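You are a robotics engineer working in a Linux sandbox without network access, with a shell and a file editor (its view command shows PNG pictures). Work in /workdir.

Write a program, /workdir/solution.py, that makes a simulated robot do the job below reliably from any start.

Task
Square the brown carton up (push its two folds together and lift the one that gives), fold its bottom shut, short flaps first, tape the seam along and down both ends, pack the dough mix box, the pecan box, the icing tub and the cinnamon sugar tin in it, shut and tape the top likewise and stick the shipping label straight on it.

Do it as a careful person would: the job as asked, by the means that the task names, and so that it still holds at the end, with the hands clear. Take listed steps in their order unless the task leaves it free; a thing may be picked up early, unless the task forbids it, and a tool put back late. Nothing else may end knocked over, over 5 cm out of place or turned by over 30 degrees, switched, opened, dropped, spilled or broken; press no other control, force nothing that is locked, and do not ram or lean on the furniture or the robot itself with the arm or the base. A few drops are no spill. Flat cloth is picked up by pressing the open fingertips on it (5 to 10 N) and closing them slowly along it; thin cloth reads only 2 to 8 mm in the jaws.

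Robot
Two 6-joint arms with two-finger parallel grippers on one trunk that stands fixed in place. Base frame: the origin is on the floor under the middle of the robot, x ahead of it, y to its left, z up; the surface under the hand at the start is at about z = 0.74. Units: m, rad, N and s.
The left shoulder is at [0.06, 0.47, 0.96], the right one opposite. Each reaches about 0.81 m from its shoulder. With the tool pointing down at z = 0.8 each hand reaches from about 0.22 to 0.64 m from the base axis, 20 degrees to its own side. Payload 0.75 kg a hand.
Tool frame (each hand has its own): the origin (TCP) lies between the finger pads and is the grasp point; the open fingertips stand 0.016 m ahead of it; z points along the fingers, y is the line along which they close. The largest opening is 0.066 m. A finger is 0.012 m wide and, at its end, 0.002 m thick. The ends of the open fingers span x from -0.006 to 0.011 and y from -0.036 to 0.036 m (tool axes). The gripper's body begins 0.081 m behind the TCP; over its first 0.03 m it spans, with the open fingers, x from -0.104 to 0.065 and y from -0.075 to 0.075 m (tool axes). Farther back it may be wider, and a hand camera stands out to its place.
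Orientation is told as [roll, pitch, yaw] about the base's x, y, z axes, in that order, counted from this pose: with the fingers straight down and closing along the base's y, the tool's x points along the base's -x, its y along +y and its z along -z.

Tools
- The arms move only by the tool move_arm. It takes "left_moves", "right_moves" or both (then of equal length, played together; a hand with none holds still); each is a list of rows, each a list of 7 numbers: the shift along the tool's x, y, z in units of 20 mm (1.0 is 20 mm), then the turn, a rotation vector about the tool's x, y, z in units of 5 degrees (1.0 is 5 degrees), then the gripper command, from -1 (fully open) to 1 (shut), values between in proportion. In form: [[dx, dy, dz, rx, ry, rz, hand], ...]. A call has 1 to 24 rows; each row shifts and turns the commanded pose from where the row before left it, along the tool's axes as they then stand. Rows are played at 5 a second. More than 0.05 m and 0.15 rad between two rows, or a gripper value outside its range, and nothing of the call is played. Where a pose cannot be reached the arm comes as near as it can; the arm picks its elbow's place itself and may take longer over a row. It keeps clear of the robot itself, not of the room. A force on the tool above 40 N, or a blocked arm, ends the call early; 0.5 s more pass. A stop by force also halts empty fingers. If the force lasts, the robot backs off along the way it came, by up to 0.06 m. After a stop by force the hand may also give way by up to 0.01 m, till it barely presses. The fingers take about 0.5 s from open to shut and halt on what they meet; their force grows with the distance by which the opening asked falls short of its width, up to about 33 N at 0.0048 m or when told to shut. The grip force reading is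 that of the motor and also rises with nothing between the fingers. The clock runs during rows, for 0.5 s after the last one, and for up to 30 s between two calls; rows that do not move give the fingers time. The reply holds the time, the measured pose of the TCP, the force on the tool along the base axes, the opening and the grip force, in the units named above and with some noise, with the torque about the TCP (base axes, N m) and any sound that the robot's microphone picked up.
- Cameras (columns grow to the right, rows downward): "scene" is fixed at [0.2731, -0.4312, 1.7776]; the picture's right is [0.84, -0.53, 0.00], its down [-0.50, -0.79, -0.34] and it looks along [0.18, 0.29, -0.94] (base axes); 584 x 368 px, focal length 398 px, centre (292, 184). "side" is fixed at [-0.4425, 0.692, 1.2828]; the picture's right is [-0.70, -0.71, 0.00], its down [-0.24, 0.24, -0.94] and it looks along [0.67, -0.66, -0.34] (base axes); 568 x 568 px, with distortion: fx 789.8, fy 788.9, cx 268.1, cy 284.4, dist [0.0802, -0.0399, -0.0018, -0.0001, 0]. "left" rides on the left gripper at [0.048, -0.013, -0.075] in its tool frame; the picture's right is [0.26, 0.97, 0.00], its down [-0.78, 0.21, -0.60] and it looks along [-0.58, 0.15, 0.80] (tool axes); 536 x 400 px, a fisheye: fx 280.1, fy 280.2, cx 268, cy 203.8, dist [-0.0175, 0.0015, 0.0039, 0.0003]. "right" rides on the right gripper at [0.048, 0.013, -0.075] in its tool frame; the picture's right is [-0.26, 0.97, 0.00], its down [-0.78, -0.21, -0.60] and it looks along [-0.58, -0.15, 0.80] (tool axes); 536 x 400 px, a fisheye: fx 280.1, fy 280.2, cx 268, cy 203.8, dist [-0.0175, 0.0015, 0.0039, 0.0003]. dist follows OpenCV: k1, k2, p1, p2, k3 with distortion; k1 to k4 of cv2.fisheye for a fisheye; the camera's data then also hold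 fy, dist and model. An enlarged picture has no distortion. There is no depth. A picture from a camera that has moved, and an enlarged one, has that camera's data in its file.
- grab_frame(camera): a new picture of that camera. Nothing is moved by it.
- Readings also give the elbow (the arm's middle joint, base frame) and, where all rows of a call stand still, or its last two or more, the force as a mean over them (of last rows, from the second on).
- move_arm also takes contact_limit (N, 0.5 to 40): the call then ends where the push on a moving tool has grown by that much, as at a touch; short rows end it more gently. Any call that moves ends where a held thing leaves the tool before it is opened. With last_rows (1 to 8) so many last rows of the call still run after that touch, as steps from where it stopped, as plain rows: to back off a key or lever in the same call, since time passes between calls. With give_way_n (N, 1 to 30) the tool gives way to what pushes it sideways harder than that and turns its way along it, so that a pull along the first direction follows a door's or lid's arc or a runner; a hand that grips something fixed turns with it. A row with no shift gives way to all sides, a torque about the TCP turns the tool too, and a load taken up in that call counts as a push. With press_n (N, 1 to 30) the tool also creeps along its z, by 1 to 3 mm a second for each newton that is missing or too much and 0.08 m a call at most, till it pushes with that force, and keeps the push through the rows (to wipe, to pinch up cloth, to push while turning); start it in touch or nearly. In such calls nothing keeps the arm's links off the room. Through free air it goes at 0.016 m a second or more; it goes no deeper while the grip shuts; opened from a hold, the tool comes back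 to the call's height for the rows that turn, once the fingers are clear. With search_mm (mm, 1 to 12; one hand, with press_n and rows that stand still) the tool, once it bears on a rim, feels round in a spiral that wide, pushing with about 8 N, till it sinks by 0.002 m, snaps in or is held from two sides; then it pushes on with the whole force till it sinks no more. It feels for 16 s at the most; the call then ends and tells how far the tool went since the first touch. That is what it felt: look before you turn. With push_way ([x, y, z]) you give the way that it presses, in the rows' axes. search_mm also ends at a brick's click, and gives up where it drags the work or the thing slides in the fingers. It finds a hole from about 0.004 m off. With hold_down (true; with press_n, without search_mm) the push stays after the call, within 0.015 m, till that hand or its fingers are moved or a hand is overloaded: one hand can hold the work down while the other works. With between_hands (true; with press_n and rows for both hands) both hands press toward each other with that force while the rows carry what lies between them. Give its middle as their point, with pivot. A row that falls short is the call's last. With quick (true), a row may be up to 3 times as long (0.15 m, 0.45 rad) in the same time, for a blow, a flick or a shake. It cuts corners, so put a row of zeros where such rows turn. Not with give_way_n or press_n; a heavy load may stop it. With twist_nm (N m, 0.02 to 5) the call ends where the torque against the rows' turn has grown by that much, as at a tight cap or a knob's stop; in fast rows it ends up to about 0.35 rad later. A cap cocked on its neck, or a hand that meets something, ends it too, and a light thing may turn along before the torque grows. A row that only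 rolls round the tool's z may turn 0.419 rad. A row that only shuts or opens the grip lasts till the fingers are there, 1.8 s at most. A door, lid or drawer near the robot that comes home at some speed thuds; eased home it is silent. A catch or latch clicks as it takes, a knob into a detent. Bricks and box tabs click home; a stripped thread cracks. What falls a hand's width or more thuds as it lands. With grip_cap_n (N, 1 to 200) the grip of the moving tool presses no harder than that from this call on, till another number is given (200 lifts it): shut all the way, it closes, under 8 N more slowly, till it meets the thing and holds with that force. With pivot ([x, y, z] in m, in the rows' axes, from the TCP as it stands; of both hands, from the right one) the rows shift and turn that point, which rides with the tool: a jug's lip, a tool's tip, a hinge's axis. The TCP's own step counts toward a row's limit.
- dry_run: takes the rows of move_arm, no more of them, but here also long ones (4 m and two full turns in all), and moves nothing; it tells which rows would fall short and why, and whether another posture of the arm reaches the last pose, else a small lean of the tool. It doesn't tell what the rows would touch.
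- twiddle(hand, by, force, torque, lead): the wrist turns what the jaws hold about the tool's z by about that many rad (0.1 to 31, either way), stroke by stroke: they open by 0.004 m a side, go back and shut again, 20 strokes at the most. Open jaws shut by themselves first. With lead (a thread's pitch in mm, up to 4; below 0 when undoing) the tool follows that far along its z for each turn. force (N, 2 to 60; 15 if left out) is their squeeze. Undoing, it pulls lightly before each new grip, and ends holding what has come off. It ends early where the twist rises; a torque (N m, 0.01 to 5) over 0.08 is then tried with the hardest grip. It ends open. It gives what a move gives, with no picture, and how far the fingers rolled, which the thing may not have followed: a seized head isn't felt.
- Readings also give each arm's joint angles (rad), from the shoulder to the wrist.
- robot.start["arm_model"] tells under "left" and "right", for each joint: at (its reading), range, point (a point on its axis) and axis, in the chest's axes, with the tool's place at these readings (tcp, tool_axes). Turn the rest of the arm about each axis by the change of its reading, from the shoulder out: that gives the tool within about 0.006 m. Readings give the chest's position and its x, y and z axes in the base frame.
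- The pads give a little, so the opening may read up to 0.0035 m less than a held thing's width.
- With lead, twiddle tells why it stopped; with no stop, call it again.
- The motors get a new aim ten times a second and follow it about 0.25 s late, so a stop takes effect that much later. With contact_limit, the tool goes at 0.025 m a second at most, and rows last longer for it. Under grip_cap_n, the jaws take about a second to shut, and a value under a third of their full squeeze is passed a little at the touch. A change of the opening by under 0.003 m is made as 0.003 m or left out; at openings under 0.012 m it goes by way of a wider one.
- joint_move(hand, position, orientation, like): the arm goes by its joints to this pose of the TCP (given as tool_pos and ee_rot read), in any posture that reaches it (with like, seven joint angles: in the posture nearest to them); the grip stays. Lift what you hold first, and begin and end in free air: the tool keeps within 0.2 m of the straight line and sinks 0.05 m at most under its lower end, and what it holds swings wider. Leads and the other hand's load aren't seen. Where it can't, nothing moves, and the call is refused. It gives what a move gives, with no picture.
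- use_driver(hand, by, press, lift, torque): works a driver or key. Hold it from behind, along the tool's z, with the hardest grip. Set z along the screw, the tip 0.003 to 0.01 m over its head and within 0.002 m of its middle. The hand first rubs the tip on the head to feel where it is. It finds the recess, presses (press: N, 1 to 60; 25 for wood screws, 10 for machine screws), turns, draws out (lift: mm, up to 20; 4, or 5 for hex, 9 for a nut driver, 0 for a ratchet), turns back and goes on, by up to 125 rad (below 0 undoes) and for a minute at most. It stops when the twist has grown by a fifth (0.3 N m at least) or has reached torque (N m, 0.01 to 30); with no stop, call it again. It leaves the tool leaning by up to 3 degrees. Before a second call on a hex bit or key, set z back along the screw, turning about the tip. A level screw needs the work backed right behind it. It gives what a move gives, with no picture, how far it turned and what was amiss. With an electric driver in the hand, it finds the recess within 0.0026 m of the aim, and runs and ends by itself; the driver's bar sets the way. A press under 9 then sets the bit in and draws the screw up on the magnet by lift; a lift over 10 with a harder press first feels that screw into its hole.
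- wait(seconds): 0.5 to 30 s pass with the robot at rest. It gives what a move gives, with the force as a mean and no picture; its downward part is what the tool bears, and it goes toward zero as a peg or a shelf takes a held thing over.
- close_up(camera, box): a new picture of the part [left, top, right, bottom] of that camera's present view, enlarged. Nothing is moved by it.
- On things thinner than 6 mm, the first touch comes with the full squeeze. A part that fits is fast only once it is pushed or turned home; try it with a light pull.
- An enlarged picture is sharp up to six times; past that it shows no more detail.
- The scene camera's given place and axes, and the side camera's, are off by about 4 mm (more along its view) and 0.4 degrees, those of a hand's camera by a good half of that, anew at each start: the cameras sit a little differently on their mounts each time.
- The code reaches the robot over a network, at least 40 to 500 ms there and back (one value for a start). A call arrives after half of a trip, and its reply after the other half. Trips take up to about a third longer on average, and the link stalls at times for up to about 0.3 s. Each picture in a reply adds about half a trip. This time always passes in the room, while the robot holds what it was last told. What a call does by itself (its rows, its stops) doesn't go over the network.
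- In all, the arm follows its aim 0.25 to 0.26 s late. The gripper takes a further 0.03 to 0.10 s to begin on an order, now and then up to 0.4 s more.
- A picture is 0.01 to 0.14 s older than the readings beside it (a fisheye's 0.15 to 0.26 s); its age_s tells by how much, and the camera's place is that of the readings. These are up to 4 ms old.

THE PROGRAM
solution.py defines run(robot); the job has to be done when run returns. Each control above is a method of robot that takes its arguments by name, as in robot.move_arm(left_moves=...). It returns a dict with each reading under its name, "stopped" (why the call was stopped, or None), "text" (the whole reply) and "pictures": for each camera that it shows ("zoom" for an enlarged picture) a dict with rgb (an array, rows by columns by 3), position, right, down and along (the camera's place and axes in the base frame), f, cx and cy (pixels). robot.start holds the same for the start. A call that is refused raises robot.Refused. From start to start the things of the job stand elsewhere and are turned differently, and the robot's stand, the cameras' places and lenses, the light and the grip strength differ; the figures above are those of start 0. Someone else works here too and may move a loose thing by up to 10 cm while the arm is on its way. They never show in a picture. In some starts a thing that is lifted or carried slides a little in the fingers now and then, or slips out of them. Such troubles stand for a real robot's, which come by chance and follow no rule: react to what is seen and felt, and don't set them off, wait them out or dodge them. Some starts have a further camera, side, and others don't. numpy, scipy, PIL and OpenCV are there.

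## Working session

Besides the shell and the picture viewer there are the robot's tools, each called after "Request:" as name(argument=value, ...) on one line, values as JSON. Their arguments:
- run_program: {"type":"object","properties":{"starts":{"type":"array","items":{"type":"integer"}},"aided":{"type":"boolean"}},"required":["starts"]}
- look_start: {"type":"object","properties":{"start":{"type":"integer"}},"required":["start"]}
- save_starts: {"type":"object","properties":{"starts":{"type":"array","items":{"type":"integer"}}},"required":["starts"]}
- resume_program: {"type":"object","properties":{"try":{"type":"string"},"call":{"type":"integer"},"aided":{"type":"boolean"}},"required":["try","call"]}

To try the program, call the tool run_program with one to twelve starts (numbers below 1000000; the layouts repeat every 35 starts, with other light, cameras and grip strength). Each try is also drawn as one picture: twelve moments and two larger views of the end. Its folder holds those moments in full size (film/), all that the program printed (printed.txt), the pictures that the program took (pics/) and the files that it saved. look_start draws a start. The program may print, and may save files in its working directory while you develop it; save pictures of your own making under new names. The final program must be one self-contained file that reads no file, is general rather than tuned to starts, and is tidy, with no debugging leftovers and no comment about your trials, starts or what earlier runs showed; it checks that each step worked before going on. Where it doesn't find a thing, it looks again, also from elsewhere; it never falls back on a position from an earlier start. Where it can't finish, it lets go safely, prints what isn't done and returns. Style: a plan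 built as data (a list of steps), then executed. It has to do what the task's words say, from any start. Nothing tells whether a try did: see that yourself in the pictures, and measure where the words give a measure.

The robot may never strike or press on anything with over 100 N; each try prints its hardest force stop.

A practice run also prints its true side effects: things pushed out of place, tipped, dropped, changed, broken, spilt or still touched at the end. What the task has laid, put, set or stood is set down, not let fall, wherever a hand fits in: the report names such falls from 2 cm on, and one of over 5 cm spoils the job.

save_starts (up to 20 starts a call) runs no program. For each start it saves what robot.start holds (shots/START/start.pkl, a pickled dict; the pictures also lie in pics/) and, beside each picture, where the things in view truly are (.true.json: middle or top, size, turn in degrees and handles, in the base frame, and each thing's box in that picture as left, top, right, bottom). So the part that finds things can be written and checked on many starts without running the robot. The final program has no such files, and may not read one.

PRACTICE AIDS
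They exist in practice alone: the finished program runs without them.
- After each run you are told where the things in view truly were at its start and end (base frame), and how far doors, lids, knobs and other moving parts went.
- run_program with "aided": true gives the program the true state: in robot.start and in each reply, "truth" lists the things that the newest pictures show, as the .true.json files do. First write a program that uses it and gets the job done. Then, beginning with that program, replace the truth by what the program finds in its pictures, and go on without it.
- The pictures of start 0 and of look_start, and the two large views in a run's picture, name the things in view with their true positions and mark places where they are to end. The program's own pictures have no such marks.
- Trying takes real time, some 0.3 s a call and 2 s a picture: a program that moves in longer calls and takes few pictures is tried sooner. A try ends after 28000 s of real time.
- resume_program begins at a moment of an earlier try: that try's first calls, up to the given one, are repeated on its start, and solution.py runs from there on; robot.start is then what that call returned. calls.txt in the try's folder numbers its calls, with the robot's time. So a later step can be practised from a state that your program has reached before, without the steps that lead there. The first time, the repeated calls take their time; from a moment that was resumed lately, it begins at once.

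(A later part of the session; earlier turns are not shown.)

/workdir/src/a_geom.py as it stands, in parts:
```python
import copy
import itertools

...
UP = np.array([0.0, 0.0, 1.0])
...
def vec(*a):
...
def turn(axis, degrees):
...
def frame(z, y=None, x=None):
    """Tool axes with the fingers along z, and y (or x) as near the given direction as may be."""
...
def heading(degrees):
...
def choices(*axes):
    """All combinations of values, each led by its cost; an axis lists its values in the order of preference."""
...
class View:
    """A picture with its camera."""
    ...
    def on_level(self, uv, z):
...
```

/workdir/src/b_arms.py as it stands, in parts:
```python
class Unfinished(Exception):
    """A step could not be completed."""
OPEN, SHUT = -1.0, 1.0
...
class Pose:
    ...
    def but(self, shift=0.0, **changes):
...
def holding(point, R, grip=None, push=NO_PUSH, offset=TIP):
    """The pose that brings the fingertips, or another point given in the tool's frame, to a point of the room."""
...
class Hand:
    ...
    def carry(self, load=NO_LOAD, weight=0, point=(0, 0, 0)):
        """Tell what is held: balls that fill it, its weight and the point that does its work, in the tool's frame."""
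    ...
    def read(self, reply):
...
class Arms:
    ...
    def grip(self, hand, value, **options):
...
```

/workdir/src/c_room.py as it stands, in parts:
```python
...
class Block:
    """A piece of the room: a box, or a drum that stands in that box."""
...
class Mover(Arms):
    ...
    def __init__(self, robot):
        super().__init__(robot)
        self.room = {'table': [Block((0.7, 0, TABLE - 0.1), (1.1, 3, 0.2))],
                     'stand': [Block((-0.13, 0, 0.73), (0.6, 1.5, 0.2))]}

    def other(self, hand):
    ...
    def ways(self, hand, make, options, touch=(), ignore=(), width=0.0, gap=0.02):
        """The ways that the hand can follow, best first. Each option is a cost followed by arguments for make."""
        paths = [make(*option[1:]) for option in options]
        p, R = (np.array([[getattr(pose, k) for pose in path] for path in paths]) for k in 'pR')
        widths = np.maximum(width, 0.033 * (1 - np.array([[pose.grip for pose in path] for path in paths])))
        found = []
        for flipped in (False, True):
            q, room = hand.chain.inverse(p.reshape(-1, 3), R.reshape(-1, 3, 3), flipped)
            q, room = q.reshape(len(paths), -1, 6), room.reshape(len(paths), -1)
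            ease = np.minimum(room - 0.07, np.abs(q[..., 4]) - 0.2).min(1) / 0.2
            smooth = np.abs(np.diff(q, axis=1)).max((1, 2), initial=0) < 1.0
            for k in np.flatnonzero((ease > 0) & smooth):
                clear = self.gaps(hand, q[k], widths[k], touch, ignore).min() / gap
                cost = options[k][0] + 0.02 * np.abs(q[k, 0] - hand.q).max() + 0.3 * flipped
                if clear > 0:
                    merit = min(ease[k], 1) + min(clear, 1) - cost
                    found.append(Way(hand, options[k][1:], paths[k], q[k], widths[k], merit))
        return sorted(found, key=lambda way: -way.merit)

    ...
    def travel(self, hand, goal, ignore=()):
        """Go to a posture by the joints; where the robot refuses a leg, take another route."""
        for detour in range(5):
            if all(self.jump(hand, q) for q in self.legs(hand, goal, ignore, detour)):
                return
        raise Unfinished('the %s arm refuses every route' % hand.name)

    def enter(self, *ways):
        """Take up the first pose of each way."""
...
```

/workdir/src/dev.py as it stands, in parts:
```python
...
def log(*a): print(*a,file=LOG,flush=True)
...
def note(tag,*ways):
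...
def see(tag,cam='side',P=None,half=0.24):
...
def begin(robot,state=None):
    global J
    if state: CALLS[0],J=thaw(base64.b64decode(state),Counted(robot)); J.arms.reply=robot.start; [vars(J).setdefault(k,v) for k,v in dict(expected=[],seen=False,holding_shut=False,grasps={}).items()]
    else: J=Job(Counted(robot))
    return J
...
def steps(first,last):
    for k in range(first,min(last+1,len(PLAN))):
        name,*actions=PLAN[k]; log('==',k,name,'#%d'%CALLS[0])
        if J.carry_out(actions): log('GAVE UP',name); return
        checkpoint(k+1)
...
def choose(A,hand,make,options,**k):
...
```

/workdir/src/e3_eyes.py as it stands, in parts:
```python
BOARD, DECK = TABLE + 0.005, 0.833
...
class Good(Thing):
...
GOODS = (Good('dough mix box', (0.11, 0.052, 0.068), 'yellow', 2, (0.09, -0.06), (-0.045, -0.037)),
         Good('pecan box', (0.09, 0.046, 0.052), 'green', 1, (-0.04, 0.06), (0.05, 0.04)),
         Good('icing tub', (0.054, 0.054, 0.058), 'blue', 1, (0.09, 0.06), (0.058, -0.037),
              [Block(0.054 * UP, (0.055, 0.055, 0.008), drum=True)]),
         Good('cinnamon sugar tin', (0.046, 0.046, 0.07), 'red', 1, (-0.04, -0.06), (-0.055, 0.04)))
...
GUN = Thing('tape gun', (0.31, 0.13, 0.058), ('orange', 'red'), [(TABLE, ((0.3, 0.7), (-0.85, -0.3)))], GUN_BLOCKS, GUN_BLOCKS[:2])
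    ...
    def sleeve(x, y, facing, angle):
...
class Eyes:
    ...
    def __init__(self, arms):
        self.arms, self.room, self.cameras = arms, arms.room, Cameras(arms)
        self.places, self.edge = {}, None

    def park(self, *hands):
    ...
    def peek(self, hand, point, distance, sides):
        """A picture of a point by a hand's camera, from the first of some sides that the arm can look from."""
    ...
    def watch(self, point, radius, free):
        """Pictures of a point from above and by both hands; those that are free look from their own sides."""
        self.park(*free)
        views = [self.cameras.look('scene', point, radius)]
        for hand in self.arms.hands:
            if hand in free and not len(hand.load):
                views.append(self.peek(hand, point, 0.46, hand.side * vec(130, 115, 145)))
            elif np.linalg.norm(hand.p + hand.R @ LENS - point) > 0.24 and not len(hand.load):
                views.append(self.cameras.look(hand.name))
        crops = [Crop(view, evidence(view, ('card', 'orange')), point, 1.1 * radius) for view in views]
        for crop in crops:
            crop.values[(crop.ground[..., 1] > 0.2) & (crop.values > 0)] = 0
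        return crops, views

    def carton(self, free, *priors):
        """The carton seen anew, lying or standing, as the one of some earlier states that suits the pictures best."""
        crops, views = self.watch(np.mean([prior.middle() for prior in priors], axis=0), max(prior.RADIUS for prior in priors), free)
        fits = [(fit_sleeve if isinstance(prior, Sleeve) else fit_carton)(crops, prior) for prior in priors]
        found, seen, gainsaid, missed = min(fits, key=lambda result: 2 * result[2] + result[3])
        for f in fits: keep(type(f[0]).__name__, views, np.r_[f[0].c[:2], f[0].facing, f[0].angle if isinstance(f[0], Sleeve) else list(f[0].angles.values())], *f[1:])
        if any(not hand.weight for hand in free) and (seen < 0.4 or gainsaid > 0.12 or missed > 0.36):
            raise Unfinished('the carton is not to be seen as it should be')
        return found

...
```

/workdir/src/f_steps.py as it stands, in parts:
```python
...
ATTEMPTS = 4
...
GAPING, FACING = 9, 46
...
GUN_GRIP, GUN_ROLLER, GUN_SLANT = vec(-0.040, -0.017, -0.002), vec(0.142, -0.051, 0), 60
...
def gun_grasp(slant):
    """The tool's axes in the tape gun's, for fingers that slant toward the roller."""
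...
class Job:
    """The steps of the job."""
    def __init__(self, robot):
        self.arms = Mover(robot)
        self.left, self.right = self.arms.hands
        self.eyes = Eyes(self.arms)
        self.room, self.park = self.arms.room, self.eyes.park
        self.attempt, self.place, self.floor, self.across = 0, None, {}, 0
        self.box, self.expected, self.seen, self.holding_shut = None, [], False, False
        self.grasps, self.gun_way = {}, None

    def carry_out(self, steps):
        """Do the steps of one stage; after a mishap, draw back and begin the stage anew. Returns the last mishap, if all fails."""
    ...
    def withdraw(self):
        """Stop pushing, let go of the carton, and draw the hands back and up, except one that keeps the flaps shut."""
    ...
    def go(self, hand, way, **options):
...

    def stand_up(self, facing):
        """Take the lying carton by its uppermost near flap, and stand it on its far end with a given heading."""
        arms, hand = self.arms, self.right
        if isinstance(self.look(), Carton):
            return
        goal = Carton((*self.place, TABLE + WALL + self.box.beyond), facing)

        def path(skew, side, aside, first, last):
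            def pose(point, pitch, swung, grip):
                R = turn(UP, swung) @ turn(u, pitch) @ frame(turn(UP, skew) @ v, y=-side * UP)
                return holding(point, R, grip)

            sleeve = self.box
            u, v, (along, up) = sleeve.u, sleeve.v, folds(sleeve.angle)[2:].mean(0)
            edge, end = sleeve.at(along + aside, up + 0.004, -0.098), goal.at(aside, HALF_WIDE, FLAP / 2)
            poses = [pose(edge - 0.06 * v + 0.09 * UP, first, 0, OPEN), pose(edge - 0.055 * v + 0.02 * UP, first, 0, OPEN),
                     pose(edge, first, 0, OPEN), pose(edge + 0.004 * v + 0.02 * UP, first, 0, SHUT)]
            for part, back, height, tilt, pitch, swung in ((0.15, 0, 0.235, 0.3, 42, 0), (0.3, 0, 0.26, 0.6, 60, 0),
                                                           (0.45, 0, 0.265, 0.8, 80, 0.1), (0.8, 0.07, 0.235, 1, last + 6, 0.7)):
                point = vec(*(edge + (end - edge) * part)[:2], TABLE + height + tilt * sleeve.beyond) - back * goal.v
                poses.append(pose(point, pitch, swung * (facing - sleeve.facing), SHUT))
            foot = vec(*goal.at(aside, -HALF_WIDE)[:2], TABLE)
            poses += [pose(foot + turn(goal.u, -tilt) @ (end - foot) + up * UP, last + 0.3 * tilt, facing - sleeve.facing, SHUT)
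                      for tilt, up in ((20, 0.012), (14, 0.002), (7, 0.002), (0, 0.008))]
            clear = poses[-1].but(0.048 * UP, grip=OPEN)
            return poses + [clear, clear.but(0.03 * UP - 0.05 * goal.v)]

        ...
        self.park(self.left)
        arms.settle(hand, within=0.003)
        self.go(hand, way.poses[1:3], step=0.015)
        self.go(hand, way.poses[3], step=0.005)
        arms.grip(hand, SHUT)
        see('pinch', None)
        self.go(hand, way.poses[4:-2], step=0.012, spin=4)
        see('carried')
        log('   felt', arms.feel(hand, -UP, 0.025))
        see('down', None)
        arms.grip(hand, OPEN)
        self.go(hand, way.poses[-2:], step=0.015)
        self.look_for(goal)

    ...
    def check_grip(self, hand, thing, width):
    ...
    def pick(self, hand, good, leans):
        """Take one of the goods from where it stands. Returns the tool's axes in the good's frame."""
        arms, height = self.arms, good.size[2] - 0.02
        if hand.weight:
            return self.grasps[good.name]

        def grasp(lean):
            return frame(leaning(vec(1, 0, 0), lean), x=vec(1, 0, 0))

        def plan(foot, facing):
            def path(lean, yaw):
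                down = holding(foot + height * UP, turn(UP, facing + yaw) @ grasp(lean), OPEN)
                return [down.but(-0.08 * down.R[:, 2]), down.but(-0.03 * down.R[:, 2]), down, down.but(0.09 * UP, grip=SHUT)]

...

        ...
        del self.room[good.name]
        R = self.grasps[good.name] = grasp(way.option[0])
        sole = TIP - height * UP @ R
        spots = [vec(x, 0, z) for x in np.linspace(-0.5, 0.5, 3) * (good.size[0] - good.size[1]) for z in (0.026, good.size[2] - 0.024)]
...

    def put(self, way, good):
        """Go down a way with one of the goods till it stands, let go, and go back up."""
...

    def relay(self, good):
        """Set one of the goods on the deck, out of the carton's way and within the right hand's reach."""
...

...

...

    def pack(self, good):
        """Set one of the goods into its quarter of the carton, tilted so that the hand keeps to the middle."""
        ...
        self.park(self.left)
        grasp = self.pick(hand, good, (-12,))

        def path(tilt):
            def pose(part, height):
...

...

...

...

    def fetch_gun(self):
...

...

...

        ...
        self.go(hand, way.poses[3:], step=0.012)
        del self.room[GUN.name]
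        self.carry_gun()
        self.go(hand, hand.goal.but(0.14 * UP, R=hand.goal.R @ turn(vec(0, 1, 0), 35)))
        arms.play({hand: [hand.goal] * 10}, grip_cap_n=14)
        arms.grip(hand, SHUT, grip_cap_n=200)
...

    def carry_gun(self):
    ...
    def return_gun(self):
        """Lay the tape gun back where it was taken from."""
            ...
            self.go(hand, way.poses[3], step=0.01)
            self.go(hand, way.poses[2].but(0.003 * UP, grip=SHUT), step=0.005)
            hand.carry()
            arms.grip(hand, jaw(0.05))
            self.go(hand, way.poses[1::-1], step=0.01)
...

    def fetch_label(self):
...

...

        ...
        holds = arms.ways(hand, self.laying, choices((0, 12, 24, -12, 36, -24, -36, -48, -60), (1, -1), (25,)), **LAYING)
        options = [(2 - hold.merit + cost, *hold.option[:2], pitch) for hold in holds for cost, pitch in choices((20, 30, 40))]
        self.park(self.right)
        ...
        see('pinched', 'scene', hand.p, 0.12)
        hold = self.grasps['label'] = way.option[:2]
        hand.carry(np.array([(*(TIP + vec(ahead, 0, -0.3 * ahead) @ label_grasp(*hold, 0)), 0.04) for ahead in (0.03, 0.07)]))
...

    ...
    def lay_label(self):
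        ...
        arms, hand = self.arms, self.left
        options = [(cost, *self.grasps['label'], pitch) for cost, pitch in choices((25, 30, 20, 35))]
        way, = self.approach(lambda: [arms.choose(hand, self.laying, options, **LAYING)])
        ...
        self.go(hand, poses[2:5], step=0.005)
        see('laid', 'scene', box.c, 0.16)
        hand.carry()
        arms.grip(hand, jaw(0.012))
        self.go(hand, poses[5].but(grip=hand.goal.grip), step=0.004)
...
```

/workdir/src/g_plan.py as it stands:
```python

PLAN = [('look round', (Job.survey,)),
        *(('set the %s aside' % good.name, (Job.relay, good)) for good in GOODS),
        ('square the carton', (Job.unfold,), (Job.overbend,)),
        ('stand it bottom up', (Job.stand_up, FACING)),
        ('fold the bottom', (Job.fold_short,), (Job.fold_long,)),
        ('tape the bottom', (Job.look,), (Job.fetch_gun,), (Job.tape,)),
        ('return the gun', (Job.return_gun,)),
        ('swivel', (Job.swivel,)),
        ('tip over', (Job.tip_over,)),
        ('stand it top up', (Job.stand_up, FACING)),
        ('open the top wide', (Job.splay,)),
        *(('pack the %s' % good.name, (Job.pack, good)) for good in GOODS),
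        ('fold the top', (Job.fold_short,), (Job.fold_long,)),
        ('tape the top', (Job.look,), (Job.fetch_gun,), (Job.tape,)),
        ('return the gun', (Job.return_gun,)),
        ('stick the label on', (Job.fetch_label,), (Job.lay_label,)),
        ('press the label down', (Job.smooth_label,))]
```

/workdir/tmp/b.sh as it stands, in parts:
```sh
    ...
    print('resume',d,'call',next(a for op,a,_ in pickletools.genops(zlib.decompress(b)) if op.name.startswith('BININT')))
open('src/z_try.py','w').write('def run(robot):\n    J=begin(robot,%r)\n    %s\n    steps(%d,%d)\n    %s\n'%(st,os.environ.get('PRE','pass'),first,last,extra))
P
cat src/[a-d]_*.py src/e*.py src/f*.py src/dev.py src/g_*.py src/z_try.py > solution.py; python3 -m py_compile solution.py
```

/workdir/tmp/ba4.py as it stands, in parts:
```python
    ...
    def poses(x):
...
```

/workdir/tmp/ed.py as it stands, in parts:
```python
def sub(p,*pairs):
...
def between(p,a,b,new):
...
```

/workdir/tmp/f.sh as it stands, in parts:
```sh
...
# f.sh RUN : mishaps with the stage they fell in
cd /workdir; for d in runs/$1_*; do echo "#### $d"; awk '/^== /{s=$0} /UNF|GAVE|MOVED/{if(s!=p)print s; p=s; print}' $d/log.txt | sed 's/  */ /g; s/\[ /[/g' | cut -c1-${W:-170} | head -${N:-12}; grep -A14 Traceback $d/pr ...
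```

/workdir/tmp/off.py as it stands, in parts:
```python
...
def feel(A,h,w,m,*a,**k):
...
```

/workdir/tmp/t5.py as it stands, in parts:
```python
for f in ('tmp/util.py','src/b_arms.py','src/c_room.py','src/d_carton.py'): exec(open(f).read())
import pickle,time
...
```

```bash
cd /workdir && cat > tmp/t9.py <<'E'
import json,numpy as np,cv2,glob
exec(open('src/a_geom.py').read())
def load(f):
    d=json.load(open(f[:-4]+'.json')); d['rgb']=cv2.imread(f)[...,::-1]; return View(d)
V=load('shots/23/pics/000_scene.png')
print(V.p, V.on_level(vec(216,46),0.833), V.on_level(vec(216,46),0.80))
ims=[]
for s in (23,3,7,13,20,29):
    f='shots/%d/pics/000_side.png'%s
    try: ims.append(f)
    except: pass
print(' '.join(ims))
E
python3 tmp/t9.py; python3 tmp/mont.py tmp/a.png 3 0.8 shots/{23,3,7,13,20,29}/pics/000_side.png
```

```text
[ 0.6602 -0.1913  1.7969] [-0.2026824  -0.01064935  0.833     ] [-0.23222397 -0.00446461  0.8       ]
shots/23/pics/000_side.png shots/3/pics/000_side.png shots/7/pics/000_side.png shots/13/pics/000_side.png shots/20/pics/000_side.png shots/29/pics/000_side.png
```

View /workdir/tmp/a.png

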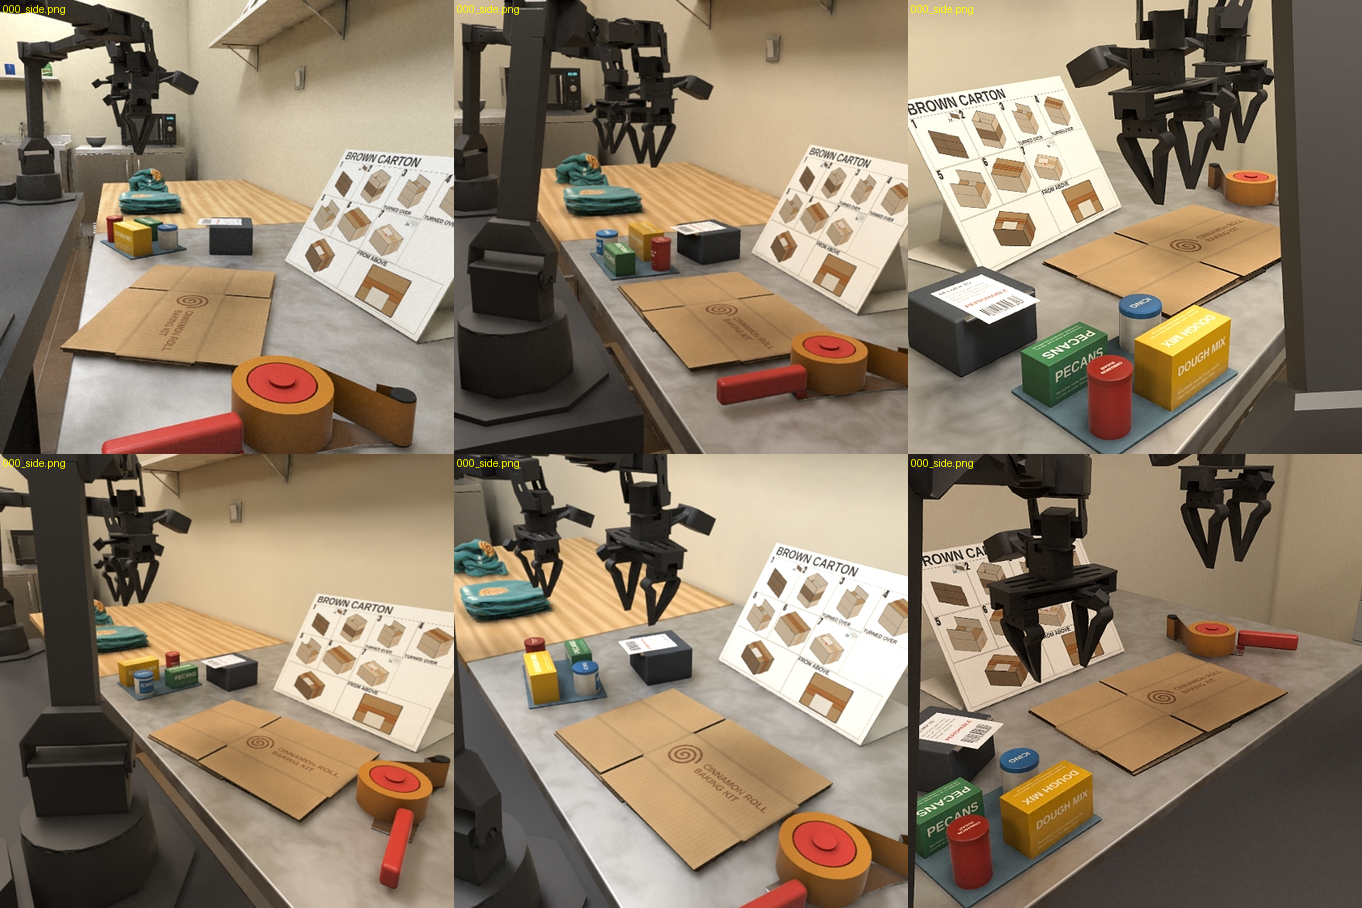

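```bash
cd /workdir && grep -il "left the tool\|slid\|slip" runs/*/printed.txt runs/*/log.txt 2>/dev/null | head -30; grep -h "MOVED" runs/1[01]*/log.txt | head -20; ls runs/113_start104; grep -c . runs/113_start104/calls.txt; head -c 1500 runs/113_start104/printed.txt
```

```text
runs/098_start12/log.txt
runs/098_start31/log.txt
runs/113_start102/log.txt
   MOVED pecan box [ 0.0215 -0.0258  0.    ]
   MOVED pecan box [-0.0227  0.0224  0.    ]
   MOVED pecan box [ 0.0215 -0.0244  0.    ]
   MOVED pecan box [-0.0218  0.0244  0.    ]
   MOVED pecan box [-0.0004 -0.0044  0.    ]
   MOVED pecan box [-0.0007 -0.0041  0.    ]
   MOVED cinnamon sugar tin [-0.0024  0.0045  0.    ]
   MOVED tape gun [ 0.0059 -0.0019  0.    ]
   MOVED tape gun [-0.0075  0.0061  0.    ]
   MOVED dough mix box [-0.0022  0.006   0.    ]
   MOVED pecan box [-0.0004  0.0084  0.    ]
   MOVED icing tub [-0.0057  0.0065  0.    ]
   MOVED cinnamon sugar tin [0.0019 0.0074 0.    ]
cal.pkl
calls.txt
film
film.png
log.txt
pics
printed.txt
solution.py
state_01.pk
state_02.pk
state_03.pk
state_04.pk
state_05.pk
state_06.pk
state_07.pk
state_08.pk
state_09.pk
state_10.pk
state_11.pk
state_12.pk
state_13.pk
state_14.pk
state_15.pk
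state_16.pk
state_17.pk
state_18.pk
state_19.pk
state_20.pk
state_21.pk
state_22.pk
view_0185_Sleeve.pk
view_0194_Sleeve.pk
view_0238_Sleeve.pk
view_0246_Sleeve.pk
view_0275_Carton.pk
view_0275_Sleeve.pk
view_0284_Carton.pk
view_0300_Carton.pk
view_0335_Carton.pk
view_0440_Carton.pk
view_0450_Carton.pk
view_0473_Carton.pk
view_0485_Carton.pk
view_0506_Carton.pk
view_0506_Sleeve.pk
view_0514_Sleeve.pk
view_0544_Carton.pk
view_0544_Sleeve.pk
view_0552_Carton.pk
view_0574_Carton.pk
view_0592_Carton.pk
view_0622_Carton.pk
view_0662_Carton.pk
view_0690_Carton.pk
view_0711_Carton.pk
view_0720_Carton.pk
view_0736_Carton.pk
view_0772_Carton.pk
view_0886_Carton.pk
view_0905_Carton.pk
view_0910_label.pk
view_0912_label.pk
view_0930_Carton.pk
view_0945_Carton.pk
view_0960_Carton.pk
view_0975_Carton.pk
976
```

```bash
cd /workdir && grep -i -B4 -A6 "left the tool\|slid\|slip" runs/098_start12/log.txt runs/098_start31/log.txt runs/113_start102/log.txt | cut -c1-220 | sed 's/^runs.//' | head -70; grep -l "MOVED pecan box . 0.02" runs/1*/log.txt
```

```text
098_start12/log.txt-== 0 look round #0
098_start12/log.txt-calib 2186 0.9066788655077768 0.15993376788044983
098_start12/log.txt- cal l [ 0.7  0.5 -0.2 -1.8  1.3  1.4] r [ 0.8  0.3  0.4 -1.9 -0.3  0.5] edge 0.220
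098_start12/log.txt-== 1 set the dough mix box aside #82
098_start12/log.txt:UNF #92 a move was stopped: stopped in row 5 (left hand): the held thing left the tool; the comman @ relay:1523 pick:1502 go:1098 move:1095
098_start12/log.txt-failed #94 |l e[0 0 0] F[ 2 -2  3] w0.0   BOX453,-168,742/y-105/t0
098_start12/log.txt-== 2 set the pecan box aside #125
098_start12/log.txt-   pecan box [ -0.0236   0.06   -33.8   ] 0.46 0.20
098_start12/log.txt-== 3 set the icing tub aside #152
098_start12/log.txt-   icing tub [0.0909 0.0605 0.    ] 0.80 0.28
098_start12/log.txt-== 4 set the cinnamon sugar tin aside #176
--
098_start31/log.txt-== 0 look round #0
098_start31/log.txt-calib 1501 0.8720852764823451 0.1701716805771783
098_start31/log.txt- cal l [ 0.7 -0.  -0.1 -0.9 -2.6  4.6] r [-1.1  0.1 -0.7  1.7  1.1 -1.8] edge 0.280
098_start31/log.txt-== 1 set the dough mix box aside #81
098_start31/log.txt:UNF #91 a move was stopped: stopped in row 7 (left hand): the held thing left the tool; the comman @ relay:1523 pick:1502 go:1098 move:1095
098_start31/log.txt-failed #93 |l e[0 0 0] F[-5  2 -1] w0.0   BOX495,-218,742/y-68/t0
098_start31/log.txt-   dough mix box [  0.1174  -0.0438 -10.    ] 0.33 0.24
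098_start31/log.txt-   dough mix box [   0.0165   -0.0256 -120.    ] 0.23 0.01
098_start31/log.txt-   dough mix box [   0.0274   -0.007  -120.3   ] 0.23 0.01
098_start31/log.txt-    (205, 20, -0.05) fl1 room -0.60@0 q5 118@0 jump 0.00 gap 59@0 [] q[ 100   58   11  162 -118  -67]
098_start31/log.txt-    (205, 20, -0.05) fl0 room -0.60@0 q5 124@0 jump 0.00 gap 59@0 [] q[100  58  11 -18 124 113]
--
113_start102/log.txt-0.124 -0.026 #438 vuz[ 10 117 -45] lag[-3  0  7] w22.7  GUN2,224,67/t92
113_start102/log.txt-off #440 vuz[  4 190  72] lag[ 3 -3  6] w22.7 *snap GUN-5,263,207/t90
113_start102/log.txt-   seam 99999999999999999999999
113_start102/log.txt-== 9 return the gun #448
113_start102/log.txt:UNF #451 a move was stopped: stopped in row 1 (right hand): the held thing left the tool; the comma @ return_gun:1813 go:1174 move:1171
113_start102/log.txt-failed #452 |r e[0 0 0] F[0 0 0] w0.0   GUN-452,-284,-167/t0
113_start102/log.txt-== 10 swivel #460
113_start102/log.txt-   Carton [ 0.447 -0.145 50.96  90.    90.    90.48  90.   ] [0.93 0.04 0.12] | BOX392,-210,881/y-40/t90 lw92
113_start102/log.txt-   goal [ 0.4   -0.175  0.936] 0.02590216914220505
113_start102/log.txt-approach l (40,0,0) m1.99 | r (32,-40,0) m1.68
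113_start102/log.txt-   Carton [ 0.449 -0.147 50.96  90.    90.    90.48  89.52 ] [0.86 0.03 0.06] | BOX392,-210,881/y-40/t90 lw92
runs/107_start13/log.txt
```

```bash
cd /workdir && ls -d runs/09[5-9]* runs/10* runs/11* | tr '\n' ' '; awk '/def pick\(/,/def put\(/' runs/098_start12/solution.py | cut -c1-170 | tail -22; sed -n 86,96p runs/098_start12/calls.txt; sed -n 445,455p runs/113_start102/calls.txt
```

```text
runs/095_start24 runs/095_start3 runs/096_start24 runs/097_start24 runs/098_start10 runs/098_start12 runs/098_start13 runs/098_start18 runs/098_start22 runs/098_start31 runs/099_start13 runs/100_start13 runs/101_start13 runs/102_start13 runs/103_start13 runs/104_start13 runs/105_start13 runs/106_start13 runs/107_start13 runs/108_start13 runs/109_start13 runs/109b runs/110_start13 runs/111_start13 runs/112_start13 runs/113_start101 runs/113_start102 runs/113_start103 runs/113_start104 runs/113_start105 runs/113_start106 runs/114_start103 runs/115_start101 runs/116_start105 runs/117_start105 runs/118_start103 runs/119_start101                 return [down.but(-0.08 * down.R[:, 2]), down.but(-0.03 * down.R[:, 2]), down, down.but(0.09 * UP, grip=SHUT)]

            yaws = range(0, 360, 30 if good.round else 180)
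            return arms.choose(hand, path, [(0.06 * k, lean, yaw) for k, lean in enumerate(leans) for yaw in yaws],
                               touch=(good.name,), ignore=('carton',) if self.box is None else (), gap=0.01)

        way = self.reach_for(hand, good, plan)
        self.go(hand, way.poses[1], step=0.012)
        arms.settle(hand)
        self.go(hand, way.poses[2], step=0.008)
        arms.play({hand: [hand.goal.but(grip=SHUT)] * 7}, grip_cap_n=20)
        self.check_grip(hand, good, good.size[1])
        del self.room[good.name]
        R = grasp(way.option[0])
        sole = TIP - height * UP @ R
        spots = [vec(x, 0, z) for x in np.linspace(-0.5, 0.5, 3) * (good.size[0] - good.size[1]) for z in (0.026, good.size[2] - 0.024)]
        hand.carry(np.array([(*(sole + spot @ R), good.size[1] / 2) for spot in spots]), good.weight, sole)
        self.go(hand, way.poses[3], step=0.012)
        self.check_grip(hand, good, good.size[1])
        return R

    def put(self, way, good):
86 138.9 s wait
87 139.3 s grab_frame
88 140.7 s move_arm
89 142.6 s move_arm
90 144.3 s move_arm
91 146.8 s move_arm
92 149.3 s move_arm
93 149.7 s grab_frame
94 150.3 s close_up
95 151.6 s move_arm
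96 153.1 s move_arm
445 639.1 s joint_move
446 640.5 s joint_move
447 642.0 s joint_move
448 642.1 s close_up
449 643.9 s joint_move
450 645.5 s joint_move
451 646.9 s move_arm
452 647.1 s close_up
453 648.3 s move_arm
454 649.6 s move_arm
455 652.2 s move_arm
```

```bash
cd /workdir && cat runs/098_start31/log.txt | cut -c1-200 | head -30; ls runs/098_start31/pics | grep png | sed -n 1,80p | tr '\n' ' '
```

```text
== 0 look round #0
calib 1501 0.8720852764823451 0.1701716805771783
 cal l [ 0.7 -0.  -0.1 -0.9 -2.6  4.6] r [-1.1  0.1 -0.7  1.7  1.1 -1.8] edge 0.280
== 1 set the dough mix box aside #81
UNF #91 a move was stopped: stopped in row 7 (left hand): the held thing left the tool; the comman @ relay:1523 pick:1502 go:1098 move:1095
failed #93 |l e[0 0 0] F[-5  2 -1] w0.0   BOX495,-218,742/y-68/t0
   dough mix box [  0.1174  -0.0438 -10.    ] 0.33 0.24
   dough mix box [   0.0165   -0.0256 -120.    ] 0.23 0.01
   dough mix box [   0.0274   -0.007  -120.3   ] 0.23 0.01
    (205, 20, -0.05) fl1 room -0.60@0 q5 118@0 jump 0.00 gap 59@0 [] q[ 100   58   11  162 -118  -67]
    (205, 20, -0.05) fl0 room -0.60@0 q5 124@0 jump 0.00 gap 59@0 [] q[100  58  11 -18 124 113]
    (205, 20, 0) fl1 room -1.07@0 q5 122@0 jump 0.00 gap 51@0 [] q[ 102   56   11  162 -122  -66]
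    (205, 20, 0) fl0 room -1.07@0 q5 127@0 jump 0.00 gap 51@0 [] q[102  56  11 -18 127 114]
UNF #132 the left hand has no free way within its reach @ relay:1531 find:963 peek:952 choose:1784 choose:490
failed #133 |l e[0 0 0] F[ -6 -12   1] w63.6 |r e[-1  0  5] F[-1  0  0] w65.9   
   dough mix box [ 0.4325  0.1337 80.    ] 0.00 1.00
   dough mix box [  0.5059   0.3378 105.    ] 0.00 0.00
   dough mix box [ 0.4043  0.1914 -5.    ] 0.00 0.99
   dough mix box [ 0.4074  0.1941 32.5   ] 0.00 1.00
UNF #155 the dough mix box is not to be seen @ relay:1523 pick:1491 reach_for:1464 find:966
failed #156 |l e[-1  0 -1] F[-1 13  0] w63.6 |r e[-2  0  6] F[1 2 0] w65.9   
   dough mix box [  0.4511   0.0295 -13.8   ] 0.00 0.92
   dough mix box [ 0.5115  0.3434 85.    ] 0.00 1.01
   dough mix box [ 0.4056  0.1917 -4.7   ] 0.00 0.99
   dough mix box [ 0.3879  0.1851 -7.2   ] 0.00 0.99
UNF #176 the dough mix box is not to be seen @ relay:1523 pick:1491 reach_for:1464 find:966
failed #177 |r e[-2  0  6] F[ 2  0 -2] w65.9   
GAVE UP set the dough mix box aside
000_left.png 000_right.png 000_scene.png 000_side.png 006_zoom.png 007_zoom.png 008_zoom.png 013_left.png 019_left.png 027_left.png 034_left.png 040_left.png 048_left.png 057_right.png 064_right.png 072_right.png 079_right.png 085_right.png 093_right.png 100_right.png 104_zoom.png 106_left.png 113_side.png 115_zoom.png 123_zoom.png 125_left.png 147_zoom.png 149_left.png 154_left.png 155_zoom.png 158_left.png 159_zoom.png 160_zoom.png 167_zoom.png 169_left.png 174_left.png 175_zoom.png 178_left.png 179_zoom.png 183_left.png 184_zoom.png 185_zoom.png 190_zoom.png 192_left.png 196_left.png 198_zoom.png 201_left.png 202_zoom.png 206_left.png 207_zoom.png 208_zoom.png 
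```

View /workdir/runs/098_start31/film.png

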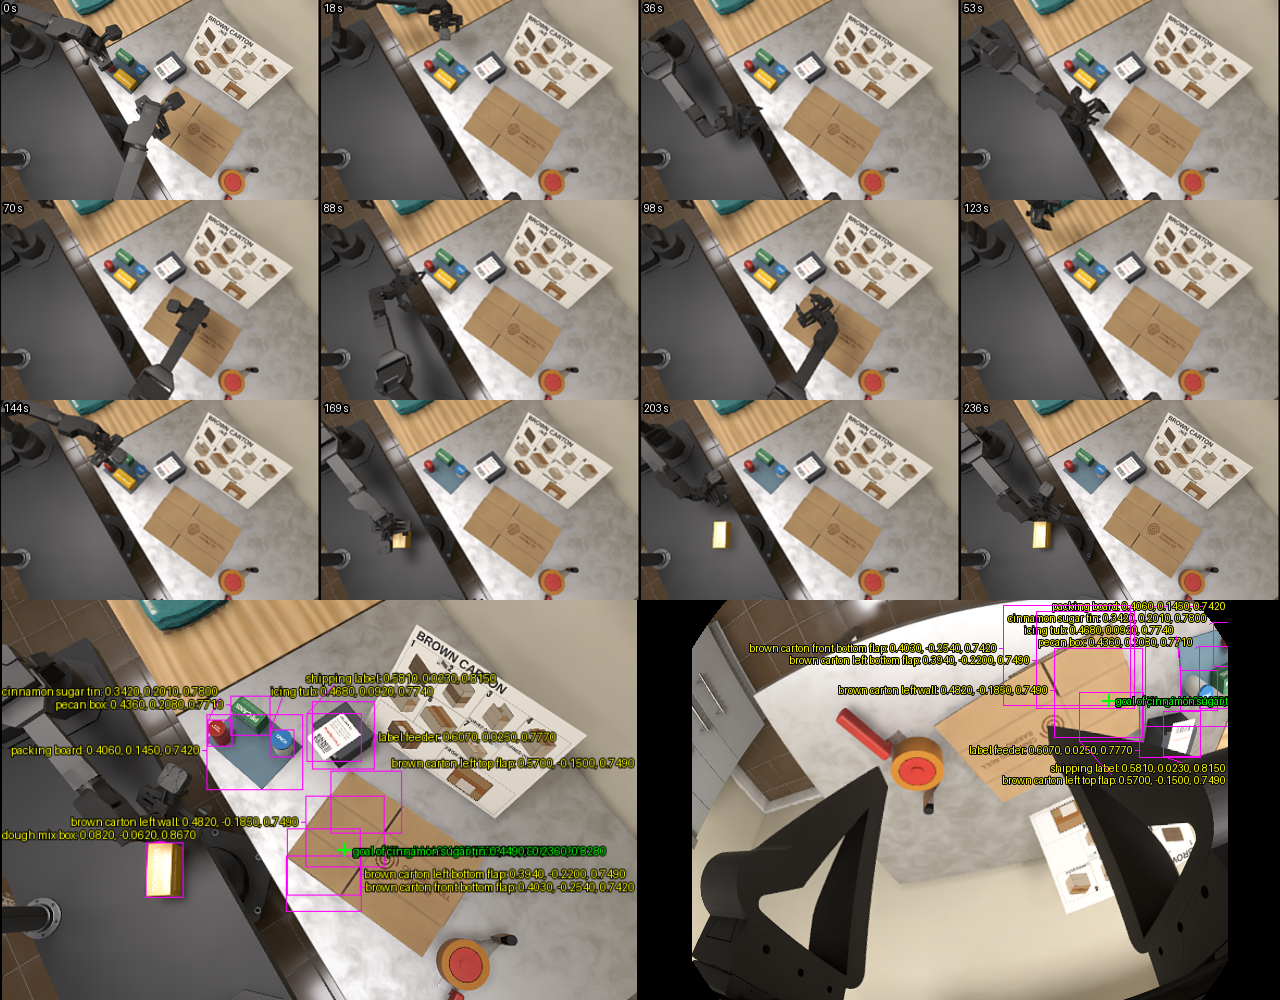

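```bash
cd /workdir && cat > tmp/e.py <<'E'
exec(open('/workdir/tmp/ed.py').read())
sub('c_room.py',
"""                     'stand': [Block((-0.13, 0, 0.73), (0.6, 1.5, 0.2))]}
""","""                     'stand': [Block((-0.13, 0, 0.73), (0.6, 1.5, 0.2))],
                     'mast': [Block((-0.2, 0, 1.3), (0.11, 0.11, 1), drum=True)]}
        self.refused = []
""",
"""+ 0.3 * flipped
""","""+ 0.3 * flipped
                cost += sum(np.abs(q[k, 0] - posture).max() < 0.2 for posture in self.refused)
""",
"""        raise Unfinished('the %s arm refuses every route' % hand.name)""",
"""        self.refused.append(goal)
        raise Unfinished('the %s arm refuses every route' % hand.name)""")
sub('e3_eyes.py','self.places, self.edge = {}, None','self.places, self.edge, self.labelled = {}, None, False',
'gainsaid > 0.12 or','gainsaid > (0.3 if self.labelled else 0.12) or',
"""                views.append(self.peek(hand, point, 0.46, hand.side * vec(130, 115, 145)))
""","""                with contextlib.suppress(Unfinished):
                    views.append(self.peek(hand, point, 0.46, hand.side * vec(130, 115, 145)))
""")
sub('a_geom.py','import copy\n','import contextlib\nimport copy\n')
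sub('f_steps.py',
"        log('   felt', arms.feel(hand, -UP, 0.025))\n","        arms.feel(hand, -UP, 0.025)\n",
"self.grasps, self.gun_way = {}, None","self.held, self.gun_way, self.label_hold = {}, None, None",
"""        if hand.weight:
            return self.grasps[good.name]
""","""        if hand.weight:
            return
""",
'''where it stands. Returns the tool's axes in the good's frame."""''','''where it stands."""''',
"        R = self.grasps[good.name] = grasp(way.option[0])\n","        R = grasp(way.option[0])\n        self.held[hand] = good, R\n",
"""        self.check_grip(hand, good, good.size[1])
        return R
""","""        self.check_grip(hand, good, good.size[1])
""",
"""        grasp = self.pick(hand, good, (-12,))
""","""        self.pick(hand, good, (-12,))
        grasp = self.held[hand][1]
""",
"""            self.go(hand, way.poses[2].but(0.003 * UP, grip=SHUT), step=0.005)
            hand.carry()
""","""            arms.go(hand, way.poses[2].but(0.003 * UP, grip=SHUT), step=0.005)
            hand.carry()
""",
"""        del self.room[GUN.name]
        self.carry_gun()
""","""        del self.room[GUN.name]
        self.held[hand] = GUN, gun_grasp(GUN_SLANT)
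        self.carry_gun()
""",
"hold = self.grasps['label'] = way.option[:2]","hold = self.label_hold = way.option[:2]",
"*self.grasps['label'], pitch","*self.label_hold, pitch",
"choices((20, 30, 40))]","choices((20, 30, 40, 50))]",
"""        see('laid', 'scene', box.c, 0.16)
""","""        see('laid', 'scene', box.c, 0.16)
        self.eyes.labelled = True
""")
between('f_steps.py','    def relay(self, good):','    def pack(self','''    def set_aside(self, hand):
        """Stand what a hand holds on its waiting place on the deck."""
        good, grasp = self.held[hand]

        def path(yaw):
            down = holding(good.waiting + 0.012 * UP, turn(UP, yaw) @ grasp, SHUT, offset=hand.point)
            return [down.but(0.09 * UP), down.but(0.04 * UP), down]

        way = self.arms.choose(hand, path, [(0, yaw) for yaw in range(0, 360, 30)], touch=('stand',), width=good.size[1])
        self.arms.enter(way)
        self.put(way, good)
        self.eyes.note(good, good.waiting, way.option[0])

    def relay(self, good):
        """Bring one of the goods out of the carton's way, and within the right hand's reach."""
        if self.eyes.places[good.name][0][2] != DECK:
            self.pick(self.left, good, (15, -15, 25, -25, 35, -35, 45, -45))
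            self.set_aside(self.left)

''')
s=open('/workdir/src/f_steps.py').read().rstrip('\n')
s+='''

    def let_go(self):
        """Put down whatever the hands still hold, open them and take them away."""
        self.holding_shut = False
        self.withdraw()
        for hand in self.arms.hands:
            if hand.weight and self.held[hand][0] is GUN:
                self.return_gun()
            elif hand.weight:
                self.set_aside(hand)
            hand.carry()
            self.arms.grip(hand, OPEN)
            self.park(hand)
'''
open('/workdir/src/f_steps.py','w').write(s)
open('/workdir/src/g_plan.py','w').write('''

PLAN = [('look round', (Job.survey,)),
        *(('set the %s aside' % good.name, (Job.relay, good)) for good in GOODS),
        ('square the carton', (Job.unfold,), (Job.overbend,)),
        ('stand it bottom up', (Job.stand_up,)),
        ('fold the bottom', (Job.fold_short,), (Job.fold_long,)),
        ('tape the bottom', (Job.look,), (Job.fetch_gun,), (Job.tape,)),
        ('lay the tape gun down', (Job.return_gun,)),
        ('turn the carton to face the robot', (Job.swivel,)),
        ('lay it on its side', (Job.tip_over,)),
        ('stand it top up', (Job.stand_up,)),
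        ('open the top wide', (Job.splay,)),
        *(('pack the %s' % good.name, (Job.pack, good)) for good in GOODS),
        ('fold the top', (Job.fold_short,), (Job.fold_long,)),
        ('tape the top', (Job.look,), (Job.fetch_gun,), (Job.tape,)),
        ('put the tape gun back', (Job.return_gun,)),
        ('stick the label on', (Job.fetch_label,), (Job.lay_label,)),
        ('press the label down', (Job.smooth_label,)),
        ('take the hands away', (Job.let_go,))]
''')
open('/workdir/src/h_run.py','w').write('''

def run(robot):
    job = Job(robot)
    for k, (name, *steps) in enumerate(PLAN):
        mishap = job.carry_out(steps)
        if mishap:
            job.carry_out(PLAN[-1][1:])
            print('Could not %s: %s.' % (name, mishap))
            print('Not done: %s.' % '; '.join(stage[0] for stage in PLAN[k:-1] or PLAN[k:]))
            return
    print('The carton is packed, taped and labelled.')
''')
sub('f_steps.py','def stand_up(self, facing):','def stand_up(self):','with a given heading."""','at its place."""',
'self.box.beyond), facing)','self.box.beyond), FACING)','swung * (facing - sleeve.facing)','swung * (FACING - sleeve.facing)','tilt, facing - sleeve.facing, SHUT)','tilt, FACING - sleeve.facing, SHUT)')
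sub('dev.py',"dict(expected=[],seen=False,holding_shut=False,grasps={}).items()]","dict(held={}).items()]; vars(J.arms).setdefault('refused',[]); vars(J.eyes).setdefault('labelled',False); J.room.setdefault('mast',[Block((-0.2, 0, 1.3), (0.11, 0.11, 1), drum=True)])",
"log('GAVE UP',name); return","log('GAVE UP',name); ATTEMPTS>1 and J.carry_out(PLAN[-1][1:]); return")
E
python3 tmp/e.py && tmp/b.sh 0 23 && W=200 python3 tmp/off.py '
stood(0.853,(90,90,90,90)); J.seen=True
for d in ((0,0,0),(0.02,0.02,0),(0.03,-0.01,10),(-0.01,0.02,-8)):
    stood(0.853,(90,90,90,90),d); J.seen=True; J.left.carry(); J.park(J.left)
    try: J.fetch_label()
    except Unfinished as e: OUT.append("NONE")
'
```

```text
0 label (0,1,50)1.7 NONE label (-12,1,40)1.7 label (-24,-1,20)1.0 |309 fetch_label:1891 go:1201 move:1196 1s
1 label (0,1,20)2.0 label (0,1,20)2.0 label (-12,1,20)1.5 label (12,1,20)1.9 |415 fetch_label:1891 go:1201 move:1196 1s
2 label (0,1,40)1.9 label (0,1,40)1.9 label (-12,1,20)1.8 label (12,1,50)1.7 |339 fetch_label:1891 go:1201 move:1196 0s
3 label (0,1,20)2.0 label (0,1,20)2.0 label (-12,1,20)1.8 label (12,1,20)1.9 |428 fetch_label:1891 go:1201 move:1196 1s
4 label (0,1,20)2.0 label (0,1,20)2.0 label (-12,1,20)1.8 label (12,1,20)1.9 |504 fetch_label:1891 go:1201 move:1196 1s
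5 label (0,1,20)1.7 label (12,1,20)1.9 label (-12,1,20)1.3 label (12,1,20)1.9 |528 fetch_label:1891 go:1201 move:1196 0s
6 label (0,1,20)2.0 label (0,1,20)2.0 label (-12,1,20)1.8 label (12,1,20)1.9 |473 fetch_label:1891 go:1201 move:1196 1s
7 label (0,1,20)2.0 label (0,1,20)1.9 label (-12,1,20)1.5 label (12,1,20)1.9 |475 fetch_label:1891 go:1201 move:1196 0s
8 label (-12,-1,40)-0.7 NONE label (-12,-1,40)0.2 label (-24,-1,40)0.6 |347 fetch_label:1891 go:1201 move:1196 0s
9 label (0,1,50)1.6 label (0,1,50)1.6 label (-12,1,30)1.7 label (0,1,50)1.2 |424 fetch_label:1891 go:1201 move:1196 0s
10 label (0,1,40)1.9 label (0,1,50)1.7 label (-12,1,30)1.7 label (0,1,50)1.3 |328 fetch_label:1891 go:1201 move:1196 1s
11 label (0,1,20)2.0 label (0,1,20)2.0 label (-12,1,20)1.8 label (12,1,50)1.7 |372 fetch_label:1891 go:1201 move:1196 1s
12 label (0,1,40)1.9 label (0,1,40)1.9 label (-12,1,20)1.8 label (12,1,50)1.7 |343 fetch_label:1891 go:1201 move:1196 1s
13 label (0,1,20)2.0 label (0,1,20)1.9 label (-12,1,20)1.8 label (12,1,30)1.9 |395 fetch_label:1891 go:1201 move:1196 1s
14 label (0,1,40)1.9 label (0,1,40)1.9 label (-12,1,20)1.8 label (12,1,50)1.7 |348 fetch_label:1891 go:1201 move:1196 1s
15 label (0,1,40)1.9 label (0,1,40)1.9 label (-12,1,20)1.8 label (12,1,50)1.7 |324 fetch_label:1891 go:1201 move:1196 1s
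16 label (0,1,20)2.0 label (0,1,20)2.0 label (-12,1,20)1.8 label (12,1,20)1.9 |433 fetch_label:1891 go:1201 move:1196 1s
17 label (0,1,20)2.0 label (0,1,20)2.0 label (-12,1,20)1.8 label (12,1,20)1.9 |433 fetch_label:1891 go:1201 move:1196 1s
18 label (0,1,30)1.8 label (0,1,50)1.8 label (-12,1,20)1.1 label (12,1,50)1.7 |351 fetch_label:1891 go:1201 move:1196 1s
19 label (0,1,20)2.0 label (0,1,20)2.0 label (-12,1,20)1.0 label (12,1,20)1.9 |455 fetch_label:1891 go:1201 move:1196 1s
20 label (0,1,40)1.9 label (0,1,40)1.9 label (-12,1,20)1.8 label (12,1,50)1.7 |343 fetch_label:1891 go:1201 move:1196 1s
21 label (0,1,20)2.0 label (0,1,20)2.0 label (-12,1,20)1.8 label (12,1,20)1.9 |489 fetch_label:1891 go:1201 move:1196 1s
22 label (12,1,20)1.8 label (12,1,20)1.9 label (-12,1,20)1.8 label (12,1,20)1.9 |478 fetch_label:1891 go:1201 move:1196 0s
23 label (0,1,20)2.0 label (0,1,20)2.0 label (-12,1,20)1.5 label (12,1,20)1.9 |448 fetch_label:1891 go:1201 move:1196 1s
24 label (0,1,20)2.0 label (0,1,20)2.0 label (-12,1,20)1.8 label (12,1,20)1.9 |469 fetch_label:1891 go:1201 move:1196 1s
25 label (0,1,40)1.9 label (0,1,40)1.9 label (-12,1,20)1.8 label (12,1,50)1.7 |339 fetch_label:1891 go:1201 move:1196 1s
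26 label (0,1,20)2.0 label (0,1,20)2.0 label (-12,1,20)1.8 label (12,1,20)1.9 |469 fetch_label:1891 go:1201 move:1196 1s
27 label (0,1,20)2.0 label (0,1,20)1.9 label (-12,1,20)1.5 label (12,1,20)1.9 |493 fetch_label:1891 go:1201 move:1196 0s
28 label (0,1,20)2.0 label (0,1,30)1.9 label (-12,1,20)1.8 label (12,1,50)1.7 |384 fetch_label:1891 go:1201 move:1196 1s
29 label (0,1,30)1.9 label (0,1,40)1.9 label (-12,1,30)1.7 label (0,1,40)1.5 |349 fetch_label:1891 go:1201 move:1196 0s
30 label (0,1,20)2.0 label (0,1,30)1.9 label (-12,1,20)1.6 label (12,1,30)1.5 |396 fetch_label:1891 go:1201 move:1196 0s
31 label (0,1,50)1.3 NONE label (-12,1,40)1.5 label (-24,-1,20)1.2 |319 fetch_label:1891 go:1201 move:1196 1s
32 label (-12,1,40)0.7 NONE label (-12,1,40)1.7 label (-24,-1,20)1.0 |316 fetch_label:1891 go:1201 move:1196 1s
33 label (0,1,20)2.0 label (0,1,40)1.9 label (-12,1,20)1.8 label (12,1,40)1.8 |384 fetch_label:1891 go:1201 move:1196 1s
34 label (0,1,20)2.0 label (0,1,20)2.0 label (-12,1,20)1.3 label (12,1,20)1.9 |468 fetch_label:1891 go:1201 move:1196 1s
```

```bash
cd /workdir && for s in 102 104 106; do echo "## $s"; awk '/^== /{s=$2} /^ +Carton/{print s, $0}' runs/113_start$s/log.txt | sed 's/  */ /g; s/\[ /[/g' | cut -d' ' -f1,3-5 | awk '{k=$1; if(k!=p) printf "\n%s:",k; p=k; printf " %s,%s,%.0f",substr($2,2),$3,$4}' | tr '\n' '|' ; echo; done
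```

```text
## 102
|6: 0.43,-0.145,46|7: 0.431,-0.145,46 0.434,-0.15,46|8: 0.447,-0.14,51|10: 0.447,-0.145,51 0.449,-0.147,51 0.404,-0.174,6 0.402,-0.175,5|11: 0.401,-0.172,3 0.404,-0.175,8|12: 0.391,-0.177,46|13: 0.389,-0.178,46 0.391,-0.176,45|14: 0.391,-0.176,45|15: 0.391,-0.176,45|16: 0.391,-0.176,45|17: 0.392,-0.176,45|18: 0.391,-0.175,44 0.391,-0.175,45 0.391,-0.174,44|19: 0.389,-0.167,43|21: 0.394,-0.171,44 0.393,-0.171,44 0.393,-0.17,44 0.393,-0.171,44
## 104
|6: 0.41,-0.175,48|7: 0.41,-0.175,50 0.412,-0.18,48|8: 0.422,-0.174,54|10: 0.427,-0.175,54 0.428,-0.181,52 0.394,-0.175,6 0.394,-0.175,7|11: 0.39,-0.176,5 0.404,-0.173,11|12: 0.395,-0.177,48|13: 0.391,-0.181,47 0.395,-0.177,47|14: 0.394,-0.177,47|15: 0.394,-0.177,47|16: 0.393,-0.177,47|17: 0.394,-0.177,46|18: 0.395,-0.176,46 0.395,-0.176,47 0.394,-0.176,46|19: 0.394,-0.171,49|21: 0.397,-0.171,49 0.397,-0.174,48|22: 0.397,-0.172,49 0.397,-0.174,49 0.397,-0.172,49 0.397,-0.172,49
## 106
|6: 0.41,-0.168,48|7: 0.41,-0.168,48 0.41,-0.173,46|8: 0.43,-0.173,52|10: 0.43,-0.173,51 0.432,-0.173,52 0.401,-0.175,8 0.401,-0.176,9|11: 0.399,-0.173,4 0.424,-0.167,13|12: 0.391,-0.175,46|13: 0.389,-0.175,46 0.391,-0.175,46|14: 0.392,-0.176,46
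```

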